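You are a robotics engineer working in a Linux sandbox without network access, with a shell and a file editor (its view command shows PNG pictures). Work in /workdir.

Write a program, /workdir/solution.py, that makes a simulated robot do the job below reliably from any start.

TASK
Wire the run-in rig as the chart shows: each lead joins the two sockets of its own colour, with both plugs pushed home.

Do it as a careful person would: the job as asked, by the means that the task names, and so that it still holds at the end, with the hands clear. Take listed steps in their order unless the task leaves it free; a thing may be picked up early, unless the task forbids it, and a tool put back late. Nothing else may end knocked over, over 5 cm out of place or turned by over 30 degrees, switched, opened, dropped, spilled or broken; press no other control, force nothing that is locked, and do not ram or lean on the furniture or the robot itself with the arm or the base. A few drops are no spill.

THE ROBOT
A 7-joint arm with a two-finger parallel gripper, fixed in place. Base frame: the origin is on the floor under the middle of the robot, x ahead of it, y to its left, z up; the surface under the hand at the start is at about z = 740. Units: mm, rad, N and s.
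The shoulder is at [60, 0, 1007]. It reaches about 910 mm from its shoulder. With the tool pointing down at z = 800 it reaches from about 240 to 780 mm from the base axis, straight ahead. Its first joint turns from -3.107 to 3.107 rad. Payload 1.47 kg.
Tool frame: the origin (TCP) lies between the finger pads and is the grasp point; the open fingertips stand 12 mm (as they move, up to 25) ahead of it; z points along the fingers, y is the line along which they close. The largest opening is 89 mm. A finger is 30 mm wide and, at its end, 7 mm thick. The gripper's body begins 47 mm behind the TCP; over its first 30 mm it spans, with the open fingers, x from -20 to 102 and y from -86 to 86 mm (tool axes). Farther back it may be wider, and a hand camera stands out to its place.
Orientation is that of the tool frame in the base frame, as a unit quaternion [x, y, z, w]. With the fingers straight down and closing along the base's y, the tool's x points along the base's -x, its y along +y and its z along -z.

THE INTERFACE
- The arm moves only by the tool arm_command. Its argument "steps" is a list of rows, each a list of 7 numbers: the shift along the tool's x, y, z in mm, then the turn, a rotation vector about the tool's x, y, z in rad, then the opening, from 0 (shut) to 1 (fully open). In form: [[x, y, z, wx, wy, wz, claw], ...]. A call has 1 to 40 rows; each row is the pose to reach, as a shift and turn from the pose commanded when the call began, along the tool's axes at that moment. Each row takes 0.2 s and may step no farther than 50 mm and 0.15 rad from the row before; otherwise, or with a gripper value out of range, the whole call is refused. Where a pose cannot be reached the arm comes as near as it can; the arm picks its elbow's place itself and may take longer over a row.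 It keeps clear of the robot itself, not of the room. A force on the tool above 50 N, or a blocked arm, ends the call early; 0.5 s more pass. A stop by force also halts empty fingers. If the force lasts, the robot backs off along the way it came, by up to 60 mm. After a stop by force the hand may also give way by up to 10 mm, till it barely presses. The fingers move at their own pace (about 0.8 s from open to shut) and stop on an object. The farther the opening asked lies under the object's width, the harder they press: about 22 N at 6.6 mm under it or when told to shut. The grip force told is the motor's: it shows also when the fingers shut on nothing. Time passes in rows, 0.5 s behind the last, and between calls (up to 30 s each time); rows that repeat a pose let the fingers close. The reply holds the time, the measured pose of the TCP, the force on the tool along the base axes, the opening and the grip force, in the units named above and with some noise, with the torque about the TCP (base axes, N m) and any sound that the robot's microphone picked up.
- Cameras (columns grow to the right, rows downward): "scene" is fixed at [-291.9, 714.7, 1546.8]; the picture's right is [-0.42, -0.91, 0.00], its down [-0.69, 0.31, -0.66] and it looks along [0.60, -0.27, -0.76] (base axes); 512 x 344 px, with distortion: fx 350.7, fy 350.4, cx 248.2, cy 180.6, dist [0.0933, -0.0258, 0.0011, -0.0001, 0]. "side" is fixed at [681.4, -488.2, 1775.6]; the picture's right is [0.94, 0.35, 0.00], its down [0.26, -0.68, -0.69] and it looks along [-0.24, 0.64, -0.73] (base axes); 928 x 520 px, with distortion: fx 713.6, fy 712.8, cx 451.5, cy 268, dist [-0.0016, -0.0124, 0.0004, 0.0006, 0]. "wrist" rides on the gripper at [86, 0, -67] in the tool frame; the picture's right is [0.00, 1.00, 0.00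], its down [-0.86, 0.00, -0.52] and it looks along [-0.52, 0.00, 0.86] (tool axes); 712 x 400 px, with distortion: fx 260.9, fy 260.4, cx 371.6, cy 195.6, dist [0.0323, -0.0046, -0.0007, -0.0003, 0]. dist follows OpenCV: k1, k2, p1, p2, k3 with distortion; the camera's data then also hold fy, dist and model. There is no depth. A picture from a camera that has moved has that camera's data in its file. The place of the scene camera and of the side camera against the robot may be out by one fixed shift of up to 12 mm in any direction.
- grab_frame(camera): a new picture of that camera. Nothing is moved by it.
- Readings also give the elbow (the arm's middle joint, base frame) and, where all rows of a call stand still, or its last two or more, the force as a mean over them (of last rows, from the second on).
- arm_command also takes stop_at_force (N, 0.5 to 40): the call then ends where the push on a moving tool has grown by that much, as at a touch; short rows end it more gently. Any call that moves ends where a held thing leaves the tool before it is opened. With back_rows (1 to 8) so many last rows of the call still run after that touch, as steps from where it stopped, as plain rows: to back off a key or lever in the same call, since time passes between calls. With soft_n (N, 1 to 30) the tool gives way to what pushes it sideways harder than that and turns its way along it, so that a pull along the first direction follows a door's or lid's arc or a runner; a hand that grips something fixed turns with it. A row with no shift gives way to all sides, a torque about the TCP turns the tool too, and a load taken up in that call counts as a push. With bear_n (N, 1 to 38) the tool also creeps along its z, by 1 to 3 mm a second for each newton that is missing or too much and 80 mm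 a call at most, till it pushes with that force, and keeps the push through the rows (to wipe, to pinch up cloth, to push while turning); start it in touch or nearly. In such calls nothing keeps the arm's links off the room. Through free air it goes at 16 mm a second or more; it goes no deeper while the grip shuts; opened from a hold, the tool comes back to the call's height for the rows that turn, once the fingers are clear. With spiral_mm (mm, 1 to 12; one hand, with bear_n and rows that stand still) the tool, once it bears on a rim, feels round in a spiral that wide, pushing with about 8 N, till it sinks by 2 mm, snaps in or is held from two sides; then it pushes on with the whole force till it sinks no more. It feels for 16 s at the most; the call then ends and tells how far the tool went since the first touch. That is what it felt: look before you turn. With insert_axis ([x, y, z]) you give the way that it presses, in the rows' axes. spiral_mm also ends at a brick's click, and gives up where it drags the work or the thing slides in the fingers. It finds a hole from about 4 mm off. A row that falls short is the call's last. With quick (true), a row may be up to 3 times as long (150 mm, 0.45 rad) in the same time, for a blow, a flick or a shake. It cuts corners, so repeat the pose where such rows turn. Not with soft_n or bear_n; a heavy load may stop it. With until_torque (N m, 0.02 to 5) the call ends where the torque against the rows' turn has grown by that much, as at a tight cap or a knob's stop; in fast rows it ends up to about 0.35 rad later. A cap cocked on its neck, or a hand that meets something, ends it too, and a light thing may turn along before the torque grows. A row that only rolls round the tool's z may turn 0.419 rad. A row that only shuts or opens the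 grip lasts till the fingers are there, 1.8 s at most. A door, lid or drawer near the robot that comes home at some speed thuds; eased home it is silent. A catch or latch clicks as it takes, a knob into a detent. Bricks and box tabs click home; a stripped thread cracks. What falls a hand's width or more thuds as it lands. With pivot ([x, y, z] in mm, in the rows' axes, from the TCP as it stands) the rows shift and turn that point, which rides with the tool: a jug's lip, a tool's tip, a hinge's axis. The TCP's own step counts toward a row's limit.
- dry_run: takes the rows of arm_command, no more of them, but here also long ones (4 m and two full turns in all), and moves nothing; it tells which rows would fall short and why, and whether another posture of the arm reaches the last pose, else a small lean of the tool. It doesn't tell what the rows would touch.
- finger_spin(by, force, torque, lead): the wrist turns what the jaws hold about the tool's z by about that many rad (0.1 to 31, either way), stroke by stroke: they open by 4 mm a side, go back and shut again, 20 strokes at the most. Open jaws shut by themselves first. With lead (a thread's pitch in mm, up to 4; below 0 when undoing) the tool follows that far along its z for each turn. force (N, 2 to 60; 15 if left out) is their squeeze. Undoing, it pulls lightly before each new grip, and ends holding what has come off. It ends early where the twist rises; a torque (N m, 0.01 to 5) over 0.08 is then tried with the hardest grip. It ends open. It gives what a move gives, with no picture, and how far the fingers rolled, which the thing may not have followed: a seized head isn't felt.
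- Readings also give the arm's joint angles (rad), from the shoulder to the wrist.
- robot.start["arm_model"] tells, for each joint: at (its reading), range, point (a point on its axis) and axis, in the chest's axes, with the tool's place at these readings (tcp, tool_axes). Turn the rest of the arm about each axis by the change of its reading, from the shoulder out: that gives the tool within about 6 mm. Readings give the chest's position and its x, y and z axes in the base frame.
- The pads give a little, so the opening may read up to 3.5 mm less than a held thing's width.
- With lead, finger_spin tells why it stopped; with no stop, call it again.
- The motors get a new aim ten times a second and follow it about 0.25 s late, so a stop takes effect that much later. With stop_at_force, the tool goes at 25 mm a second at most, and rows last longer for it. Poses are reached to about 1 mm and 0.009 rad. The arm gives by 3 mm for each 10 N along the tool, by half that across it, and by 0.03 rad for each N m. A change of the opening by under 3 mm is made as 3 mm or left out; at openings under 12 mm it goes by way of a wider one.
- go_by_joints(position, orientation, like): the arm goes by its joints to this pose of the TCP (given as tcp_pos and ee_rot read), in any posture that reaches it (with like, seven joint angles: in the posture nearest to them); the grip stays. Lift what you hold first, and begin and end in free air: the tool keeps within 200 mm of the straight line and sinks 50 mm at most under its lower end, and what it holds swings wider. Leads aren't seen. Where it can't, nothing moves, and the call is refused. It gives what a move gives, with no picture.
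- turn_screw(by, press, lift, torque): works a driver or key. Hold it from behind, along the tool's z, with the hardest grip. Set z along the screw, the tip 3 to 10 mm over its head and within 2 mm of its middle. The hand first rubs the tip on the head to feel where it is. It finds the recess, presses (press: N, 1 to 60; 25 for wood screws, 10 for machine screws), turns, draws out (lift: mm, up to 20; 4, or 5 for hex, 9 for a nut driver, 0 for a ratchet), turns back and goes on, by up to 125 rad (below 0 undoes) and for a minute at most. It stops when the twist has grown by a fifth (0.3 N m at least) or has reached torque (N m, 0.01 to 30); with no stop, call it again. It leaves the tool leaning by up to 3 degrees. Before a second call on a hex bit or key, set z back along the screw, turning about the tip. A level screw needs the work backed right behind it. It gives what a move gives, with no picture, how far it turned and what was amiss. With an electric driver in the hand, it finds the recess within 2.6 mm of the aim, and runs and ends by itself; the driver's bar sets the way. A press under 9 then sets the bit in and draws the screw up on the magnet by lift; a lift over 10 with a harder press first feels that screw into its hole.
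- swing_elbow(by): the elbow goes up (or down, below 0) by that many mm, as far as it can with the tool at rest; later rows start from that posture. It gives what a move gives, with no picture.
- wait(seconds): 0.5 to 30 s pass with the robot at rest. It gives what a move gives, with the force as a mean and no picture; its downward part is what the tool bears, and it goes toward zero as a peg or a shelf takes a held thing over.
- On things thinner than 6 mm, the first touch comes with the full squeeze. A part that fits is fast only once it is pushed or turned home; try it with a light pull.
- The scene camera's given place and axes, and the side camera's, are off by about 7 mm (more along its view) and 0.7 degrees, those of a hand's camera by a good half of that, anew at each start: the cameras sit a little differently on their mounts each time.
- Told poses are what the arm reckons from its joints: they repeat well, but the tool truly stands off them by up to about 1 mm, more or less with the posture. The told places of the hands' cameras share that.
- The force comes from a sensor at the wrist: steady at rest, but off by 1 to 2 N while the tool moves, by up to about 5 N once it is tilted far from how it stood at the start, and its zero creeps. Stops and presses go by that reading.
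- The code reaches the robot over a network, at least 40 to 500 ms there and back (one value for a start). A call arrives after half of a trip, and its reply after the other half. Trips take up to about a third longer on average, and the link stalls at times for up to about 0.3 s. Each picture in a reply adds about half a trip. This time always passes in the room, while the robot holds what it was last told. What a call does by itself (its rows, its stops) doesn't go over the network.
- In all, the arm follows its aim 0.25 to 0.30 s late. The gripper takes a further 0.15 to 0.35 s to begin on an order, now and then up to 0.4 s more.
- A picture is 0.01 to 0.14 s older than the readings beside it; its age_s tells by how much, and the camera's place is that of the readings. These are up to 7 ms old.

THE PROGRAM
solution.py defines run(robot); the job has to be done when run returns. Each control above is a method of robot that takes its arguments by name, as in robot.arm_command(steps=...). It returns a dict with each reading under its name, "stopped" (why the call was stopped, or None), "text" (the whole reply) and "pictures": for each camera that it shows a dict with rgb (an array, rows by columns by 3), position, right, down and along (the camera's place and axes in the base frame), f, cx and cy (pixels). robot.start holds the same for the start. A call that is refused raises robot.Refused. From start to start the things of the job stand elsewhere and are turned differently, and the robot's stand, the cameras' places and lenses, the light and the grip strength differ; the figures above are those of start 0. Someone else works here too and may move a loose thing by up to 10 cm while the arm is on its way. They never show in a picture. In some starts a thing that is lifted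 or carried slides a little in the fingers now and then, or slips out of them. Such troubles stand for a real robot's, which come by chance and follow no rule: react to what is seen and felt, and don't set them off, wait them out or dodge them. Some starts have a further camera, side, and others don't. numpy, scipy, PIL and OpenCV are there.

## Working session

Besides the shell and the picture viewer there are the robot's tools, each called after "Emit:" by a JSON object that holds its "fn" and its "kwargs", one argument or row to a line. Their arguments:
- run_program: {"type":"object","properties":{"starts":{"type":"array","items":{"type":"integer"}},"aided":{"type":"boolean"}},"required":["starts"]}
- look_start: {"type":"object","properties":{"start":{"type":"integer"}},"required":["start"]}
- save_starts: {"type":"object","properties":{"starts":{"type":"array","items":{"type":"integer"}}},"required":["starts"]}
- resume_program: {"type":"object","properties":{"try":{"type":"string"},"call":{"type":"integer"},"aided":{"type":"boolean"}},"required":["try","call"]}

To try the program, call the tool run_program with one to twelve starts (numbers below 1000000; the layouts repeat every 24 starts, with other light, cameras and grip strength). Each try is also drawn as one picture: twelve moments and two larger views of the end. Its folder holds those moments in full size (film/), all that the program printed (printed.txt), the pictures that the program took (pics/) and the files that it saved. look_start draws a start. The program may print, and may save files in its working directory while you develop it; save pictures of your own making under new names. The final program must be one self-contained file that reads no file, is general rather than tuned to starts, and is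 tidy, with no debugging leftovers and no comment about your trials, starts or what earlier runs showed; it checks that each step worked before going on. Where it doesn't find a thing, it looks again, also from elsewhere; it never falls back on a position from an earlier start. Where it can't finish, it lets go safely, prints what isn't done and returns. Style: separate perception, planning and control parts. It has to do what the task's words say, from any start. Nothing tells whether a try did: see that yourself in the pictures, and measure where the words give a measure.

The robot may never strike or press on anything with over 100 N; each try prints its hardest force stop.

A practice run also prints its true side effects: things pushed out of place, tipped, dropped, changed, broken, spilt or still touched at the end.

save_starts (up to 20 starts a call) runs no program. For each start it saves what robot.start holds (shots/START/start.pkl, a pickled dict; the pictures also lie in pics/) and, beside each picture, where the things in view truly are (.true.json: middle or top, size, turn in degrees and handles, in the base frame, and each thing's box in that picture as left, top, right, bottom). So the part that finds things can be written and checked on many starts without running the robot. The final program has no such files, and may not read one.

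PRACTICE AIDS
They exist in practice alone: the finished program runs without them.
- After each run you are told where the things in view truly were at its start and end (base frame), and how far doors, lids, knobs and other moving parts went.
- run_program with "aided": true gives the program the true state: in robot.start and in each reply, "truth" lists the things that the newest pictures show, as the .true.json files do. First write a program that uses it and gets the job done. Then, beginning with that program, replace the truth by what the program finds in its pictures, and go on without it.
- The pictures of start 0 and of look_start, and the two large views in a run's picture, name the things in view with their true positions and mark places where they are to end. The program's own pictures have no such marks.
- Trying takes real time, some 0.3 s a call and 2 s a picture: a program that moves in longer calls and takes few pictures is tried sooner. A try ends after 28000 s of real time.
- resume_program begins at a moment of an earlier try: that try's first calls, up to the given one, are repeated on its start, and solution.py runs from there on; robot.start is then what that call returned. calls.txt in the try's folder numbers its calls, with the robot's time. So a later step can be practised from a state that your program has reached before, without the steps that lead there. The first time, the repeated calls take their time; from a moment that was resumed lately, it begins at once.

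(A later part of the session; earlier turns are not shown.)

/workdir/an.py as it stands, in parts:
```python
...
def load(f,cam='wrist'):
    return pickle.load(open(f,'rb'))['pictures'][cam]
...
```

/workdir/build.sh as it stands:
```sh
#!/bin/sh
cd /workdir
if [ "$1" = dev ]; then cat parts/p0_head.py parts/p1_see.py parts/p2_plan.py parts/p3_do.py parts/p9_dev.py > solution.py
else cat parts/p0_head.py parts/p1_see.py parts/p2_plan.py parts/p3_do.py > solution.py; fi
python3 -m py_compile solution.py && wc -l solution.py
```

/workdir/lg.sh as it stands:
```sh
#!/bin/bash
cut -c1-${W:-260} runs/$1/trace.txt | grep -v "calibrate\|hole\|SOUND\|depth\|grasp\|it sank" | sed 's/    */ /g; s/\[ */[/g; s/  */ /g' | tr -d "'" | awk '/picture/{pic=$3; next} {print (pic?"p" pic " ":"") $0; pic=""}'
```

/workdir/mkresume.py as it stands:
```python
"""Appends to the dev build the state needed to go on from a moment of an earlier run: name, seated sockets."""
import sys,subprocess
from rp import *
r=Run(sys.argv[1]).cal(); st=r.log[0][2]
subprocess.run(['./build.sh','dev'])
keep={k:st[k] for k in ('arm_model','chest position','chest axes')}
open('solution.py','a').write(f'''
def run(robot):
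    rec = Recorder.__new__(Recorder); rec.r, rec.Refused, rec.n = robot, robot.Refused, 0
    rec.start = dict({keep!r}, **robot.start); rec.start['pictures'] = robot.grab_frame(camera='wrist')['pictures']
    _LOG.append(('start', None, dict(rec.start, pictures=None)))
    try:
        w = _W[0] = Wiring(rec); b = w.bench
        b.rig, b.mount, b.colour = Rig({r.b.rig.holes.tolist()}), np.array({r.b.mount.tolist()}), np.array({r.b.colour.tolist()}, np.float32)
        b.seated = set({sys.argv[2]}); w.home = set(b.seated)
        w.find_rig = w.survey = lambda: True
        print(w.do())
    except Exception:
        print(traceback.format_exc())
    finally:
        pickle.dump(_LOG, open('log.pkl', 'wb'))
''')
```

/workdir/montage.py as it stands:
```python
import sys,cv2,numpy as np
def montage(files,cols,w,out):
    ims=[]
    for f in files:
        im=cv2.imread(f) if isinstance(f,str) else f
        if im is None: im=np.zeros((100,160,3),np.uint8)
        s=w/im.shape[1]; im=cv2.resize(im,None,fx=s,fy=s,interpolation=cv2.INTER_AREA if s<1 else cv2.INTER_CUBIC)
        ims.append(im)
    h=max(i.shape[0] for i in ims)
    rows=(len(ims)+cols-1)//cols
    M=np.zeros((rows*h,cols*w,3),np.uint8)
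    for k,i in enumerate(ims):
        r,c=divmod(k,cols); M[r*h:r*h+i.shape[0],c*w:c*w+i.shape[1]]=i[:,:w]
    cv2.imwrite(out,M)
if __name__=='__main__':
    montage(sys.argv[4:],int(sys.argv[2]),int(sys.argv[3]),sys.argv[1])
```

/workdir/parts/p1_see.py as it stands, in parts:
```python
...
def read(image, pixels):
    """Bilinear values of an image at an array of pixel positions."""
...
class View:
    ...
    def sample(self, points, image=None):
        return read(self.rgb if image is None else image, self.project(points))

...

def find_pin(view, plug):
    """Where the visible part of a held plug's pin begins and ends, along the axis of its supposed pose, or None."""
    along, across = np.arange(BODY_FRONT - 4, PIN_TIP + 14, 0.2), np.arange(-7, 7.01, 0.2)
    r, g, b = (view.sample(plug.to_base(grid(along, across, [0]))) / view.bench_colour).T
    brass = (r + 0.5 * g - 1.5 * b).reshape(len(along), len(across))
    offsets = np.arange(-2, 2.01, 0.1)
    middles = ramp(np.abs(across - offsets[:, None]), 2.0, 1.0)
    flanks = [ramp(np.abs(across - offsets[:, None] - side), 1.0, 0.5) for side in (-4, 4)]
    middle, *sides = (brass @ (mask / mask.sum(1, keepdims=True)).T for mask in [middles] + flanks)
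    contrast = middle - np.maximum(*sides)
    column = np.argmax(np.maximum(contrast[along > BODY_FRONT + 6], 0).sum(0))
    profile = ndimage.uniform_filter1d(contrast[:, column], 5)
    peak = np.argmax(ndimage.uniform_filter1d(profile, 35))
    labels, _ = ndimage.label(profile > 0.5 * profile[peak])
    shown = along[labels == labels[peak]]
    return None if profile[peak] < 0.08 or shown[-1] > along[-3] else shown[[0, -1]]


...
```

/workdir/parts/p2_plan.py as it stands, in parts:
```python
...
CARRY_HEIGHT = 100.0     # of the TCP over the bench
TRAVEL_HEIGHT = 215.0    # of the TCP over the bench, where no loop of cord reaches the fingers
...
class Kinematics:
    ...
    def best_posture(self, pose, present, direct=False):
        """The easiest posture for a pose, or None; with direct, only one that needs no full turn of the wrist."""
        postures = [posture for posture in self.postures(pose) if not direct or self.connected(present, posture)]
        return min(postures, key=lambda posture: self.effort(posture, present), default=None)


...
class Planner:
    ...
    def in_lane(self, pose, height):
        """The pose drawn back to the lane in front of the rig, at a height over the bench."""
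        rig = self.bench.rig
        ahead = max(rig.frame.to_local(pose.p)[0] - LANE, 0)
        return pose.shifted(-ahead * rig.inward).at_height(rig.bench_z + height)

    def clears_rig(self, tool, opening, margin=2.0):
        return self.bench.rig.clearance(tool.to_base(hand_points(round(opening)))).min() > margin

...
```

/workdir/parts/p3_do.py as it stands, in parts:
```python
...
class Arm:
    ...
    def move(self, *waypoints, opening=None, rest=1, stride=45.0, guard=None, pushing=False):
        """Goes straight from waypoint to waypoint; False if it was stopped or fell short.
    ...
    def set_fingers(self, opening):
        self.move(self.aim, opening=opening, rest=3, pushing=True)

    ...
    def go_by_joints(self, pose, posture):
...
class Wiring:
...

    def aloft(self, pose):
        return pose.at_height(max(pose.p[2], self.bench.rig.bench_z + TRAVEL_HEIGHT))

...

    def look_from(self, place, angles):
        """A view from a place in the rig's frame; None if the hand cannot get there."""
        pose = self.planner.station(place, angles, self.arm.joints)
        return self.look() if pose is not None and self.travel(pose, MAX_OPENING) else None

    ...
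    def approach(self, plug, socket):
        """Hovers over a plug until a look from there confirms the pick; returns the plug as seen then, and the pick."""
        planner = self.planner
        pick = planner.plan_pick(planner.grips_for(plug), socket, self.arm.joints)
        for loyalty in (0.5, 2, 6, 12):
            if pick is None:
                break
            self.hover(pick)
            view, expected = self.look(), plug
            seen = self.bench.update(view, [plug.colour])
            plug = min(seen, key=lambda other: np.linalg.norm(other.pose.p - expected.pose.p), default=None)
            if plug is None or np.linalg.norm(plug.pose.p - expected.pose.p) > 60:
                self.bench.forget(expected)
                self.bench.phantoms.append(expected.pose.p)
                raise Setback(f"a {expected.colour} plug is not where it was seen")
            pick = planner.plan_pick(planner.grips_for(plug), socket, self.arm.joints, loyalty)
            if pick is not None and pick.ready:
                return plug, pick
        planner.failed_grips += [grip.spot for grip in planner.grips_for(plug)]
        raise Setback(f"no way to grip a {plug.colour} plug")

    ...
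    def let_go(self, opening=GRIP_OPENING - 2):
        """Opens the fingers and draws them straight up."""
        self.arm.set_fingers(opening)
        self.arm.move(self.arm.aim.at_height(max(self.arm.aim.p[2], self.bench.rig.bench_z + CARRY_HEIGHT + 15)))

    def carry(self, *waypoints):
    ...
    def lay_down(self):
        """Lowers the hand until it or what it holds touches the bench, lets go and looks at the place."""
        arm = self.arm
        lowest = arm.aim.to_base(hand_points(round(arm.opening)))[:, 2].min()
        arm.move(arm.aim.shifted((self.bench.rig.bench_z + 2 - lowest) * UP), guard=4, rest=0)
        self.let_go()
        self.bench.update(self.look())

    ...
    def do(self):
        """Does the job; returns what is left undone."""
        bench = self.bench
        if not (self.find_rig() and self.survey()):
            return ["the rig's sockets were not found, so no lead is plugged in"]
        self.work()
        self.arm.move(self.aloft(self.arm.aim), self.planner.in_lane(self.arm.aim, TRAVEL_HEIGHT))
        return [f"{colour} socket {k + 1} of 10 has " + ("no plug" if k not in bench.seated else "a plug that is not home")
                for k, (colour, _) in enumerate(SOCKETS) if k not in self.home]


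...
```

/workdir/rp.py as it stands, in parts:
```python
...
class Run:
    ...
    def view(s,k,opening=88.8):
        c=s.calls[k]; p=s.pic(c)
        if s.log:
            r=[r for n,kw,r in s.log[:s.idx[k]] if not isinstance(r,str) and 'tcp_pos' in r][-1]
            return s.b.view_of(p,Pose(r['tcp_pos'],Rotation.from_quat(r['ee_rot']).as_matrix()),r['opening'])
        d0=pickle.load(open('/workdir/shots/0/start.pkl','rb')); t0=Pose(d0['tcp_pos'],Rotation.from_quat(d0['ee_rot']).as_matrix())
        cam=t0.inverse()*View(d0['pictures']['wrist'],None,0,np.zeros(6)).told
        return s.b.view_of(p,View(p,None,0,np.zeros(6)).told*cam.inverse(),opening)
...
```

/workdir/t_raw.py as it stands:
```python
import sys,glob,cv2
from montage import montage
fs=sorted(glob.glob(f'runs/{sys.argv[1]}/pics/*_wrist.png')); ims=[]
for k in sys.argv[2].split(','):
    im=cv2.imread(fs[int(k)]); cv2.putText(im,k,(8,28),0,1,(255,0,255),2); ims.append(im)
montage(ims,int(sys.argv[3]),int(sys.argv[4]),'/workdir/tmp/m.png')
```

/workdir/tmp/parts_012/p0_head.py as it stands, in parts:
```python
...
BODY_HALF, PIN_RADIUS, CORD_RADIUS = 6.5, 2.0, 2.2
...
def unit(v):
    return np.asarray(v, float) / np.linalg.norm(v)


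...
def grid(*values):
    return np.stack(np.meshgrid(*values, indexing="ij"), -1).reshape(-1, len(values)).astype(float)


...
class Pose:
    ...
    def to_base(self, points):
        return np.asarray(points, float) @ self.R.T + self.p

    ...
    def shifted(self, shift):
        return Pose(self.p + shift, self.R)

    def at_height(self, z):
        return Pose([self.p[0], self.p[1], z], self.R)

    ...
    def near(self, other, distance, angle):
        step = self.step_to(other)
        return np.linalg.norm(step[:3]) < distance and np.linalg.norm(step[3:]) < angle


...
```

View /workdir/tmp/m.png

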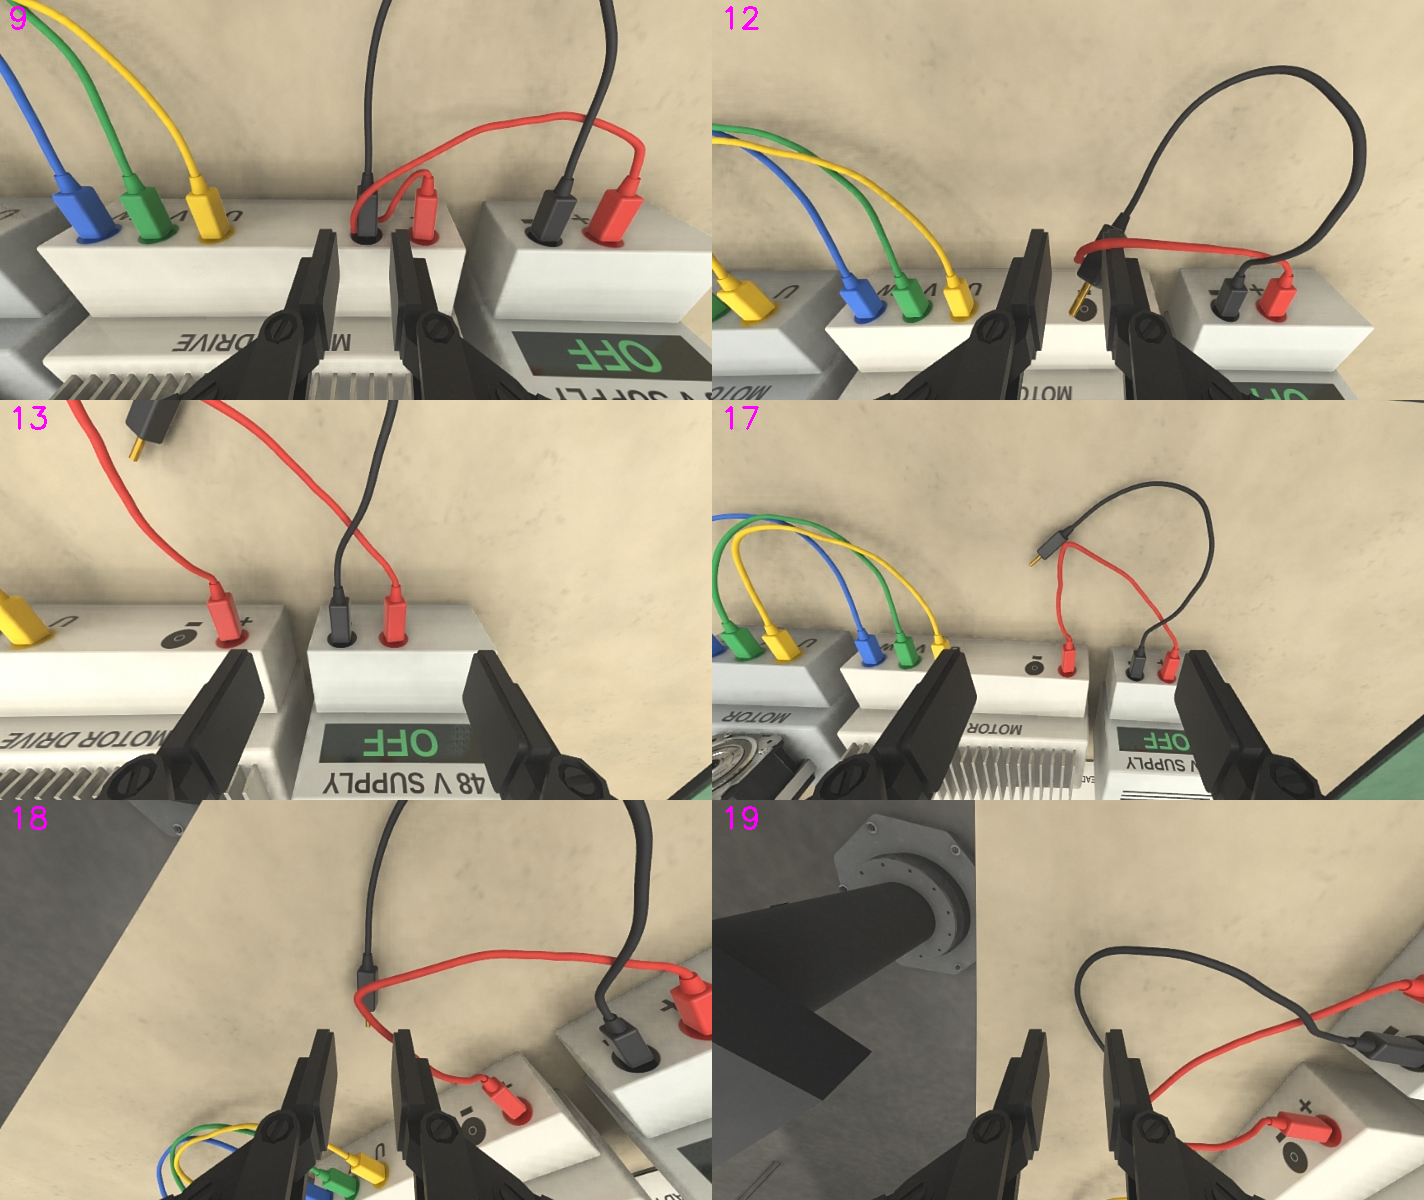

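```bash
cd /workdir && python3 - <<'E'
def sub(path, old, new):
    s=open(path).read(); assert s.count(old)==1,(path,old,s.count(old)); open(path,'w').write(s.replace(old,new))
P1,P2,P3='parts/p1_see.py','parts/p2_plan.py','parts/p3_do.py'
s=open(P3).read()
a=s.index('    def aloft('); b=s.index('    def look_from(')
s=s[:a]+'''    def slacken(self):
        """Gives way to a cord that pulls the hand sideways."""
        arm = self.arm
        pull = arm.force * [1, 1, 0]
        if np.linalg.norm(pull) > 3:
            target = arm.aim.shifted(30 * unit(pull))
            if self.planner.clears_rig(target, arm.opening, 6):
                arm.move(target, guard=7)

    def rise(self, height):
        """Draws the hand straight up to a height over the bench, easing off a cord that hangs on it."""
        arm, z = self.arm, self.bench.rig.bench_z + height
        for _ in range(6):
            if arm.aim.p[2] > z - 8 or arm.move(arm.aim.at_height(z), guard=8, rest=0):
                return True
            self.slacken()
        return arm.aim.p[2] > z - 30

    def travel(self, pose, opening, posture=None):
        """Takes the empty hand up, across and down to a pose, turning the wrist right round if it must."""
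        arm, planner = self.arm, self.planner
        posture = self.kinematics.best_posture(pose, arm.joints) if posture is None else posture
        if posture is None or not planner.clears_rig(pose, opening):
            return False
        connected = self.kinematics.connected(arm.joints, posture)
        if connected and arm.aim.near(pose, 30, 0.4) and arm.move(pose, opening=opening, guard=8):
            return True
        if not self.rise(TRAVEL_HEIGHT):
            return False
        over = pose.at_height(max(pose.p[2], self.bench.rig.bench_z + TRAVEL_HEIGHT))
        if connected and arm.move(over, pose, opening=opening):
            return True
        return (self.rise(TRAVEL_HEIGHT) and arm.move(planner.in_lane(arm.aim, TRAVEL_HEIGHT), opening=opening)
                and arm.go_by_joints(planner.in_lane(pose, TRAVEL_HEIGHT), posture) and arm.move(over, pose))

'''+s[b:]
open(P3,'w').write(s)
sub(P3,'''        self.arm.move(self.arm.aim.at_height(max(self.arm.aim.p[2], self.bench.rig.bench_z + CARRY_HEIGHT + 15)))
''','''        self.rise(CARRY_HEIGHT + 15)
''')
sub(P3,'''        arm = self.arm
        lowest =''','''        arm = self.arm
        self.slacken()
        lowest =''')
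sub(P3,'''        self.arm.move(self.aloft(self.arm.aim), self.planner.in_lane(self.arm.aim, TRAVEL_HEIGHT))
''','''        if self.rise(TRAVEL_HEIGHT):
            self.arm.move(self.planner.in_lane(self.arm.aim, TRAVEL_HEIGHT))
''')
sub(P3,'''            if plug is None or np.linalg.norm(plug.pose.p - expected.pose.p) > 60:
''','''            if plug is None or np.linalg.norm(plug.pose.p - expected.pose.p) > 60:
                if pick.grip.part == "cord" and shows_cord(view, expected.colour, pick.grip.spot):
                    return expected, pick
''')
sub(P1,'''def find_pin(view, plug):''','''def shows_cord(view, colour, spot):
    """Whether a cord of this colour runs along a spot on the bench."""
    points = spot.to_base(grid((-10, 0, 10), np.arange(-7, 8), [CORD_RADIUS]))
    return view.sample(points, view.maps[colour]).reshape(3, -1).max(1).min() > 0.5


def find_pin(view, plug):''')
E
python3 - <<'E'
import pickle
L=pickle.load(open('/workdir/runs/012_start57/log.pkl','rb'))
for i in range(141,148):
    n,kw,r=L[i]
    if 'tcp_pos' in r: print(i,n,r['t'],r['tcp_pos'],r['contact_force'],r['opening'])
import glob,numpy as np
for f in sorted(glob.glob('/workdir/runs/012*/log.pkl')):
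    L=pickle.load(open(f,'rb')); F=[np.hypot(*L[i-1][2]['contact_force'][:2]) for i in range(2,len(L)) if L[i][0]=='grab_frame' and L[i-1][0]=='arm_command' and L[i-1][2]['opening']>20]
    print(f[-20:-8],np.round(np.percentile(F,[50,90,100]),1))
E
grep -n "" runs/013_start49/calls.txt | sed -n '244,246p;285,298p'; python3 mkresume.py 012_start49 "[0,1,2,4,5,6,7,8,9]"
```

```text
141 arm_command 388.1 [369.5, 378.7, 834.4] [4.9, -0.6, -2.2] 12.9
142 arm_command 392.4 [368.8, 374.2, 836.9] [5.3, 0.3, -3.7] 12.9
143 arm_command 396.2 [367.3, 375.5, 770.3] [1.1, 0.1, 1.0] 12.9
144 arm_command 398.1 [367.4, 375.5, 770.4] [0.7, 0.6, 0.4] 23.9
145 arm_command 399.4 [371.6, 372.5, 847.9] [12.7, 4.1, -15.9] 24.8
147 arm_command 403.4 [381.2, 367.7, 867.4] [11.7, 7.3, -18.6] 24.4
/012_start48 [0.2 0.7 1.2]
/012_start49 [0.8 1.4 1.6]
/012_start50 [0.1 0.3 0.4]
/012_start51 [0.5 1.2 1.4]
/012_start52 [0.3 0.5 0.5]
/012_start55 [0.2 0.5 1.5]
/012_start57 [ 0.5  0.6 13.3]
/012_start59 [0.3 0.7 1.5]
244:244 689.1 s arm_command
245:245 692.1 s arm_command
246:246 694.7 s arm_command
285:285 793.5 s arm_command
286:286 793.9 s grab_frame
287:287 802.0 s arm_command
288:288 802.4 s grab_frame
289:289 808.3 s arm_command
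290:290 808.7 s grab_frame
291:291 816.0 s arm_command
292:292 816.4 s grab_frame
293:293 820.9 s arm_command
294:294 821.3 s grab_frame
295:295 828.5 s arm_command
296:296 828.9 s grab_frame
297:297 833.7 s arm_command
298:298 834.1 s grab_frame
1755 solution.py
```

```bash
cd /workdir && python3 mkresume.py 012_start49 "[0,1,2,3,4,5,6,7,8,9]"
```

```text
1755 solution.py
```

Emit:
{"fn": "resume_program", "kwargs": {
  "try": "012_start49",
  "call": 204,
  "aided": true
}}

```text
start 49: the program ran to its end; ended at 1232 s after 247 calls; force stops 0; side effects: none; picture: runs/014_start49/film.png
truly, at the start (base frame, mm): red lead middle [175.0, 447.0, 744.0]; red plug middle [116.0, 553.0, 746.0], turned 1.0 degrees; red plug middle [236.0, 531.0, 746.0], turned 2.0 degrees; black lead middle [206.0, 475.0, 743.0]; black plug middle [211.0, 588.0, 746.0], turned -34.0 degrees; black plug middle [306.0, 522.0, 746.0], turned -33.0 degrees; yellow lead middle [307.0, 411.0, 743.0]; yellow plug middle [368.0, 513.0, 746.0], turned -70.0 degrees; yellow plug middle [407.0, 403.0, 746.0], turned -70.0 degrees; green lead middle [308.0, 260.0, 742.0]; green plug middle [323.0, 371.0, 747.0], turned -39.0 degrees; green plug middle [413.0, 299.0, 746.0], turned -39.0 degrees; blue lead middle [579.0, 188.0, 743.0]; blue plug middle [658.0, 267.0, 746.0], turned -76.0 degrees; blue plug middle [686.0, 154.0, 746.0], turned -76.0 degrees
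truly, at the end (base frame, mm): red lead middle [318.0, 540.0, 776.0]; red plug middle [281.0, 649.0, 786.0], turned -45.0 degrees; red plug middle [362.0, 568.0, 786.0], turned -46.0 degrees; black lead middle [291.0, 514.0, 772.0]; black plug middle [307.0, 623.0, 786.0], turned -45.0 degrees; black plug middle [389.0, 542.0, 786.0], turned -45.0 degrees; yellow lead middle [461.0, 345.0, 775.0]; yellow plug middle [458.0, 472.0, 786.0], turned -45.0 degrees; yellow plug middle [570.0, 361.0, 786.0], turned -45.0 degrees; green lead middle [476.0, 326.0, 773.0]; green plug middle [484.0, 446.0, 786.0], turned -45.0 degrees; green plug middle [596.0, 335.0, 786.0], turned -45.0 degrees; blue lead middle [503.0, 301.0, 771.0]; blue plug middle [510.0, 420.0, 786.0], turned -45.0 degrees; blue plug middle [622.0, 309.0, 786.0], turned -45.0 degrees
Trying again: a black plug is not where it was seen
[]
```

```bash
cd /workdir; W=230 ./lg.sh 014_start49 | cut -c1-170 | grep -v "gap [0-9] -\?0\.[0-9]$"
```

```text
 0.0 MOVE None []
 635.1 gap 3 5.4
p5  645.8 gap 3 5.4
 645.8 gap 3 6.0
 658.3 shut 13.2
p6  670.4 gap 3 2.4
p8  686.3 gap 3 1.4
 686.3 gap 3 2.4
 699.2 shut 13.2
 704.7 STOP call 38 force [-0.9, -1.1, 1.9] 13.2
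p9  711.2 gap 3 2.7
p11  727.6 gap 3 1.8
 727.6 gap 3 1.8
 740.4 shut 13.2
 746.5 set down [-100. 80. 6.5] h0
 751.7 STOP call 55 force [0.1, 6.2, -2.6] 13.2
 758.3 STOP call 57 force [0.9, 1.3, 0.2] 13.2
p12  764.8 loose *bla [-74.9 101.7 6.6] h-7 0.99 ; kept 0
 773.5 MOVE (black, [-74.9 101.7 6.6] h-7, 0.99, 3) []
 773.5 pick (cord, set 50, 26.0, 0.8, lean 0, STAGE, , 3.0 9.0 9.0, [-0. -2.7])
p14  782.2 loose *bla [-75.9 101.8 6.8] h-7 0.96 ; kept 0
 782.2 pick (cord, set 50, 26.0, 0.8, lean 0, STAGE, , 3.0 9.0 9.0, [-0. -2.7])
 788.6 STOP call 68 force [1.0, 0.9, 1.4] 26.4
 790.9 shut 4.4
 790.9 set down [-160. 100. 6.5] h0
 795.8 STOP call 70 stopped in row 2: the held thing left the tool; the commanded pose is now the measured one [0.3, 5.9, 0.4] 4.4
p15  806.5 loose *bla [-74.9 114.6 6.7] h-7 0.98 ; kept 0
 806.5 MOVE (black, [-74.9 114.6 6.7] h-7, 0.98, 3) []
 806.5 pick (body, set 8, 26.0, 5.3, lean 0, direct, , 8.4 8.4 8.4, [-0. -2.7])
p16  815.8 loose *bla [-74.6 114.5 7. ] h-6 0.96 ; kept 0
 815.8 pick (body, set 8, 26.0, 5.3, lean 0, direct, , 8.4 8.4 8.4, [-0. -2.7])
 824.2 shut 12.8
p17  832.2 pin [0.6 -0. 2.4] pitch 3.1
p18  850.4 loose ; kept 0
 850.4 NO BODY
 850.4 gap 3 None
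p20  866.1 NO BODY
 866.1 gap 3 None
 866.1 NO BODY
 866.1 gap 3 None
p21  874.0 loose *bla [-18.5 83.5 6.6] h-2 0.68 ; kept 0
 874.0 search black True
 874.0 MOVE (black, [-18.5 83.5 6.6] h-2, 0.68, 3) []
 874.0 pick (body, set 8, 21.0, 5.3, lean 0, direct, , 6.0 6.4 6.4, [-0. -2.9])
p22  881.0 loose ; kept 1
 881.0 SETBACK a black plug is not where it was seen
p23  892.3 loose ; kept 0
 892.3 search black True
 892.3 MOVE None []
p24  900.2 loose *bla [-24.3 97.9 6.6] h6 0.66 ; kept 0
 900.2 search black True
 900.2 MOVE (black, [-24.3 97.9 6.6] h6, 0.66, 3) []
 900.2 pick (cord, set 90, 26.0, 0.8, lean 0, STAGE, , 0.9 7.7 7.7, [-0. -2.7])
p25  907.0 loose *bla [-20.3 85. 6.8] h-2 0.45 ; kept 0
 907.0 pick (cord, set 90, 26.0, 0.8, lean 0, STAGE, , 0.9 7.7 7.7, [-0. -2.7])
 916.1 shut 3.2
 916.1 set down [-140. 80. 6.5] h0
 926.7 STOP call 118 force [2.3, 5.1, -0.1] 3.2
p26  937.7 loose *bla [-120.7 88.8 6.6] h-7 0.99 ; kept 0
 937.7 MOVE (black, [-120.7 88.8 6.6] h-7, 0.99, 3) []
 937.7 pick (body, set 8, 26.0, 1.5, lean 0, direct, , 0.3 0.3 0.3, [-0. -2.7])
p27  946.8 loose *bla [-120.6 88.5 6.6] h-7 0.98 ; kept 0
 946.8 pick (body, set 8, 26.0, 1.5, lean 0, direct, , 0.3 0.3 0.3, [-0. -2.7])
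 954.8 shut 13.2
p28  964.2 pin [4.1 0. -2.6] pitch -6.5
 975.6 STOP call 137 force [-0.6, -1.3, 1.1] 13.2
 981.2 STOP call 140 force [-0.2, -1.2, -2.3] 24.0
 982.7 STOP call 141 force [-0.1, -0.4, -3.1] 24.0
 984.2 STOP call 142 force [0.6, 0.0, -3.5] 24.0
 985.7 STOP call 143 force [-0.1, -1.6, -4.3] 24.0
 987.2 STOP call 144 force [-0.2, -0.6, -6.2] 24.0
 988.7 STOP call 145 force [-0.6, -0.9, -7.4] 23.6
p29  988.7 loose ; kept 0
 988.7 gap 3 7.6
 991.3 STOP call 147 force [-0.4, -1.4, -6.6] 24.0
 992.8 STOP call 148 force [0.2, -1.5, -6.5] 24.0
 994.2 STOP call 149 force [0.2, -1.1, -5.6] 24.0
 995.7 STOP call 150 force [0.3, -1.0, -5.6] 24.0
 997.1 STOP call 151 force [0.1, 0.2, -4.9] 24.0
 998.6 STOP call 152 force [0.4, 0.1, -4.1] 24.0
1000.7 STOP call 153 force [0.4, 1.3, -4.4] 24.0
1002.2 STOP call 154 force [-0.1, 0.6, -4.7] 24.0
1003.8 STOP call 155 force [0.4, 0.4, -4.3] 24.0
1005.3 STOP call 156 force [-0.2, -1.0, -5.5] 24.0
1006.9 STOP call 157 force [-0.4, 0.2, -5.9] 23.6
1008.4 STOP call 158 force [-0.6, -0.3, -4.3] 24.0
1010.0 STOP call 159 force [-0.4, -0.3, -5.3] 23.6
1011.5 STOP call 160 force [-0.8, -0.4, -5.3] 23.6
1013.0 STOP call 161 force [-0.2, -0.4, -6.8] 23.6
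1014.6 STOP call 162 force [-0.1, -0.1, -7.6] 23.6
1016.2 STOP call 163 force [-0.2, 0.0, -7.0] 23.6
1017.7 STOP call 164 force [-0.8, -0.8, -6.4] 23.6
1021.0 STOP call 166 force [-0.2, -2.0, -6.9] 23.6
1022.6 STOP call 167 force [-0.5, -1.1, -6.4] 23.6
1024.1 STOP call 168 force [-1.0, -0.9, -7.0] 23.6
1025.6 STOP call 169 force [-0.8, -0.2, -7.0] 23.6
1027.2 STOP call 170 force [-0.6, -0.2, -7.0] 23.6
1028.6 STOP call 171 force [-1.9, -1.5, -6.8] 23.6
p30 1028.6 gap 3 4.7
1031.0 STOP call 173 force [-1.9, -1.6, -6.4] 23.6
1032.7 STOP call 174 force [-2.0, -2.1, -7.1] 23.6
1034.2 STOP call 175 force [-2.1, -2.8, -6.5] 23.6
p32 1053.0 NO BODY
1053.0 gap 3 None
1053.0 NO BODY
1053.0 gap 3 None
1065.5 shut 0.0
p33 1077.4 NO BODY
1077.4 gap 3 None
p35 1093.0 NO BODY
1093.0 gap 3 None
1093.0 NO BODY
1093.0 gap 3 None
p36 1100.9 loose *bla [-30.6 86.3 6.6] h11 0.68 ; kept 0
1100.9 search black True
1100.9 MOVE (black, [-30.6 86.3 6.6] h11, 0.68, 3) []
1100.9 pick (cord, set 70, 26.0, 0.8, lean 0, STAGE, , 0.0 6.4 6.5, [0.4 -3. ])
p37 1108.3 loose ; kept 1
1116.4 shut 2.8
1116.4 set down [-140. 80. 6.5] h0
p38 1134.7 loose ; kept 0
p39 1144.8 loose *bla [-172.1 130. 6.6] h-35 0.99 ; kept 0
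1144.8 search black True
1144.8 MOVE (black, [-172.1 130. 6.6] h-35, 0.99, 3) []
1144.8 pick (body, set 8, 26.0, 1.5, lean 0, direct, , 2.0 2.0 2.0, [-0. -2.1])
p40 1151.6 loose *bla [-173. 130.1 6.7] h-35 1.00 ; kept 0
1151.6 pick (body, set 8, 26.0, 1.5, lean 0, direct, , 1.9 1.9 1.9, [-0. -2.1])
1164.7 shut 13.2
p41 1176.5 pin [-0.1 -0. 0.3] pitch 0.5
p42 1191.0 loose ; kept 0
1191.0 MOVE None []
```

```bash
cd /workdir && python3 t_raw.py 014_start49 14,16,17,18,27,28,29,30,32 3 520; awk '$1>830 && $1<852 || $1>960 && $1<982' runs/014_start49/trace.txt | cut -c1-150
```

```text
 832.2    picture 17 call 84
 832.2    pin [ 0.6 -0.   2.4] pitch 3.1
 832.2    hole [-0.   0.4  0. ]
 837.5    depth [ 3.8  1.  -0.5] F [-2.6  2.2  0.2]
 845.6    depth [15.1  1.1 -1.5] F [-1.9  0.9 -0.2]
 850.4    picture 18 call 93
 850.4    loose  ; kept 0
 850.4    NO BODY
 850.4    gap 3 None
 964.2    picture 28 call 132
 964.2    pin [ 4.1  0.  -2.6] pitch -6.5
 964.2    hole [-0.   0.3  0.2]
 969.4    depth [ 5.2  0.2 -1.1] F [ 0.4  0.6 -1.3]
 975.6    STOP call 137 force [-0.6, -1.3, 1.1] 13.2
 977.0    depth [15.2  1.1 -1.8] F [-1.8 -0.5  1.4]
 981.2    STOP call 140 force [-0.2, -1.2, -2.3] 24.0
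```

View /workdir/tmp/m.png

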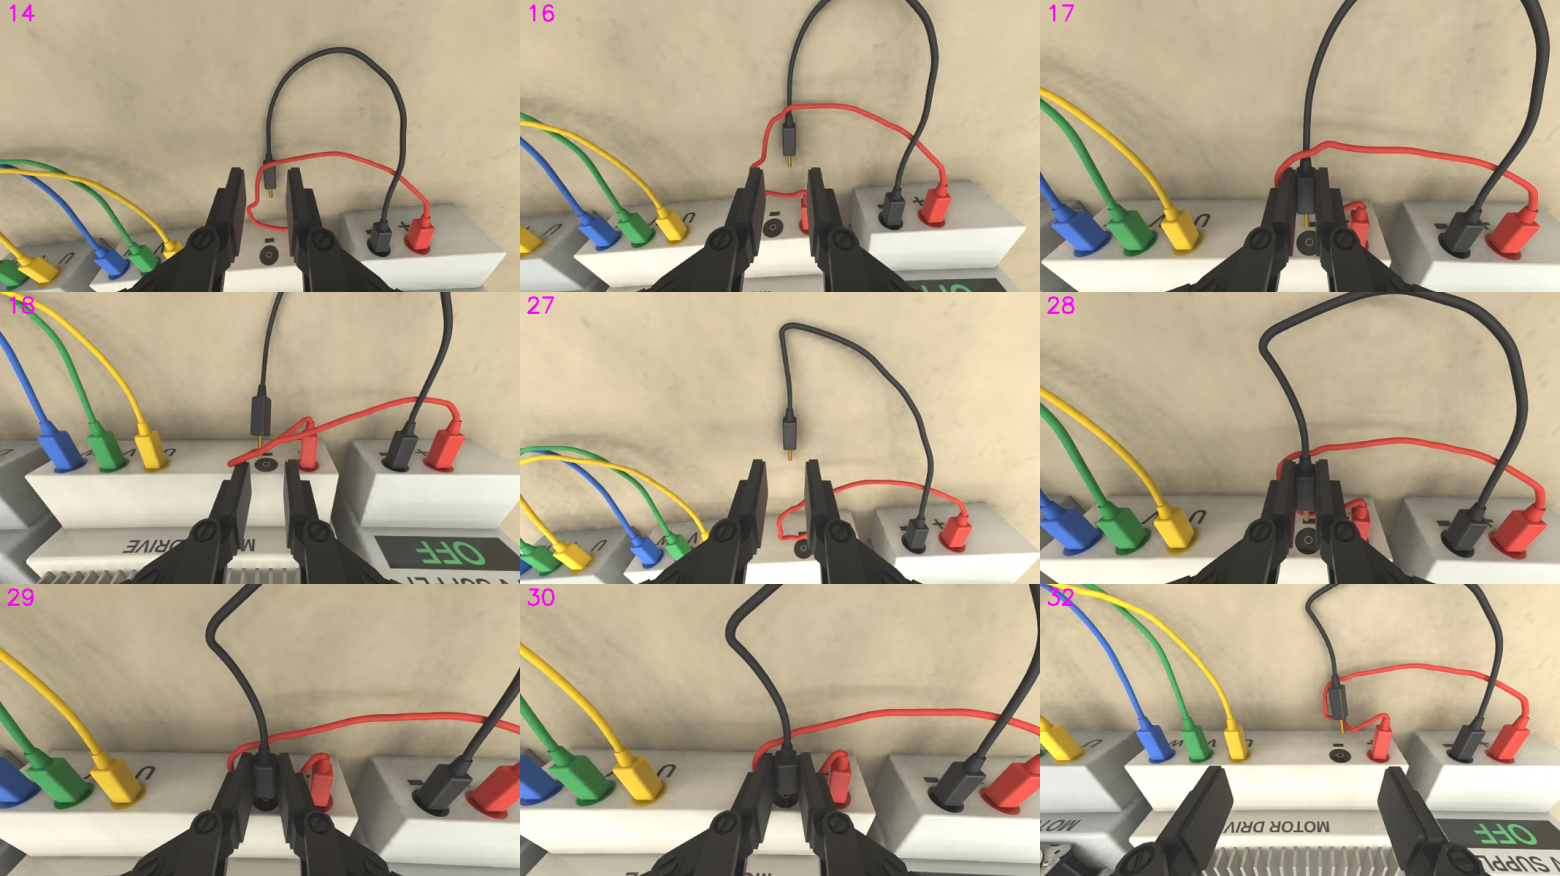

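```bash
cd /workdir && python3 - <<'E'
def sub(path, old, new):
    s=open(path).read(); assert s.count(old)==1,(path,old,s.count(old)); open(path,'w').write(s.replace(old,new))
P1,P2,P3='parts/p1_see.py','parts/p2_plan.py','parts/p3_do.py'
sub(P3,'''        for _ in range(6):
            if arm.aim.p[2] > z - 8 or arm.move(arm.aim.at_height(z), guard=8, rest=0):
                return True
            self.slacken()
''','''        for guard in (8, 10, 13, 17, 21, 25):
            if arm.aim.p[2] > z - 8 or arm.move(arm.aim.at_height(z), guard=guard, rest=0):
                return True
            self.slacken()
            if arm.opening < 38:
                arm.set_fingers(arm.opening + 5)
''')
E
./build.sh dev
```

```text
1757 solution.py
```

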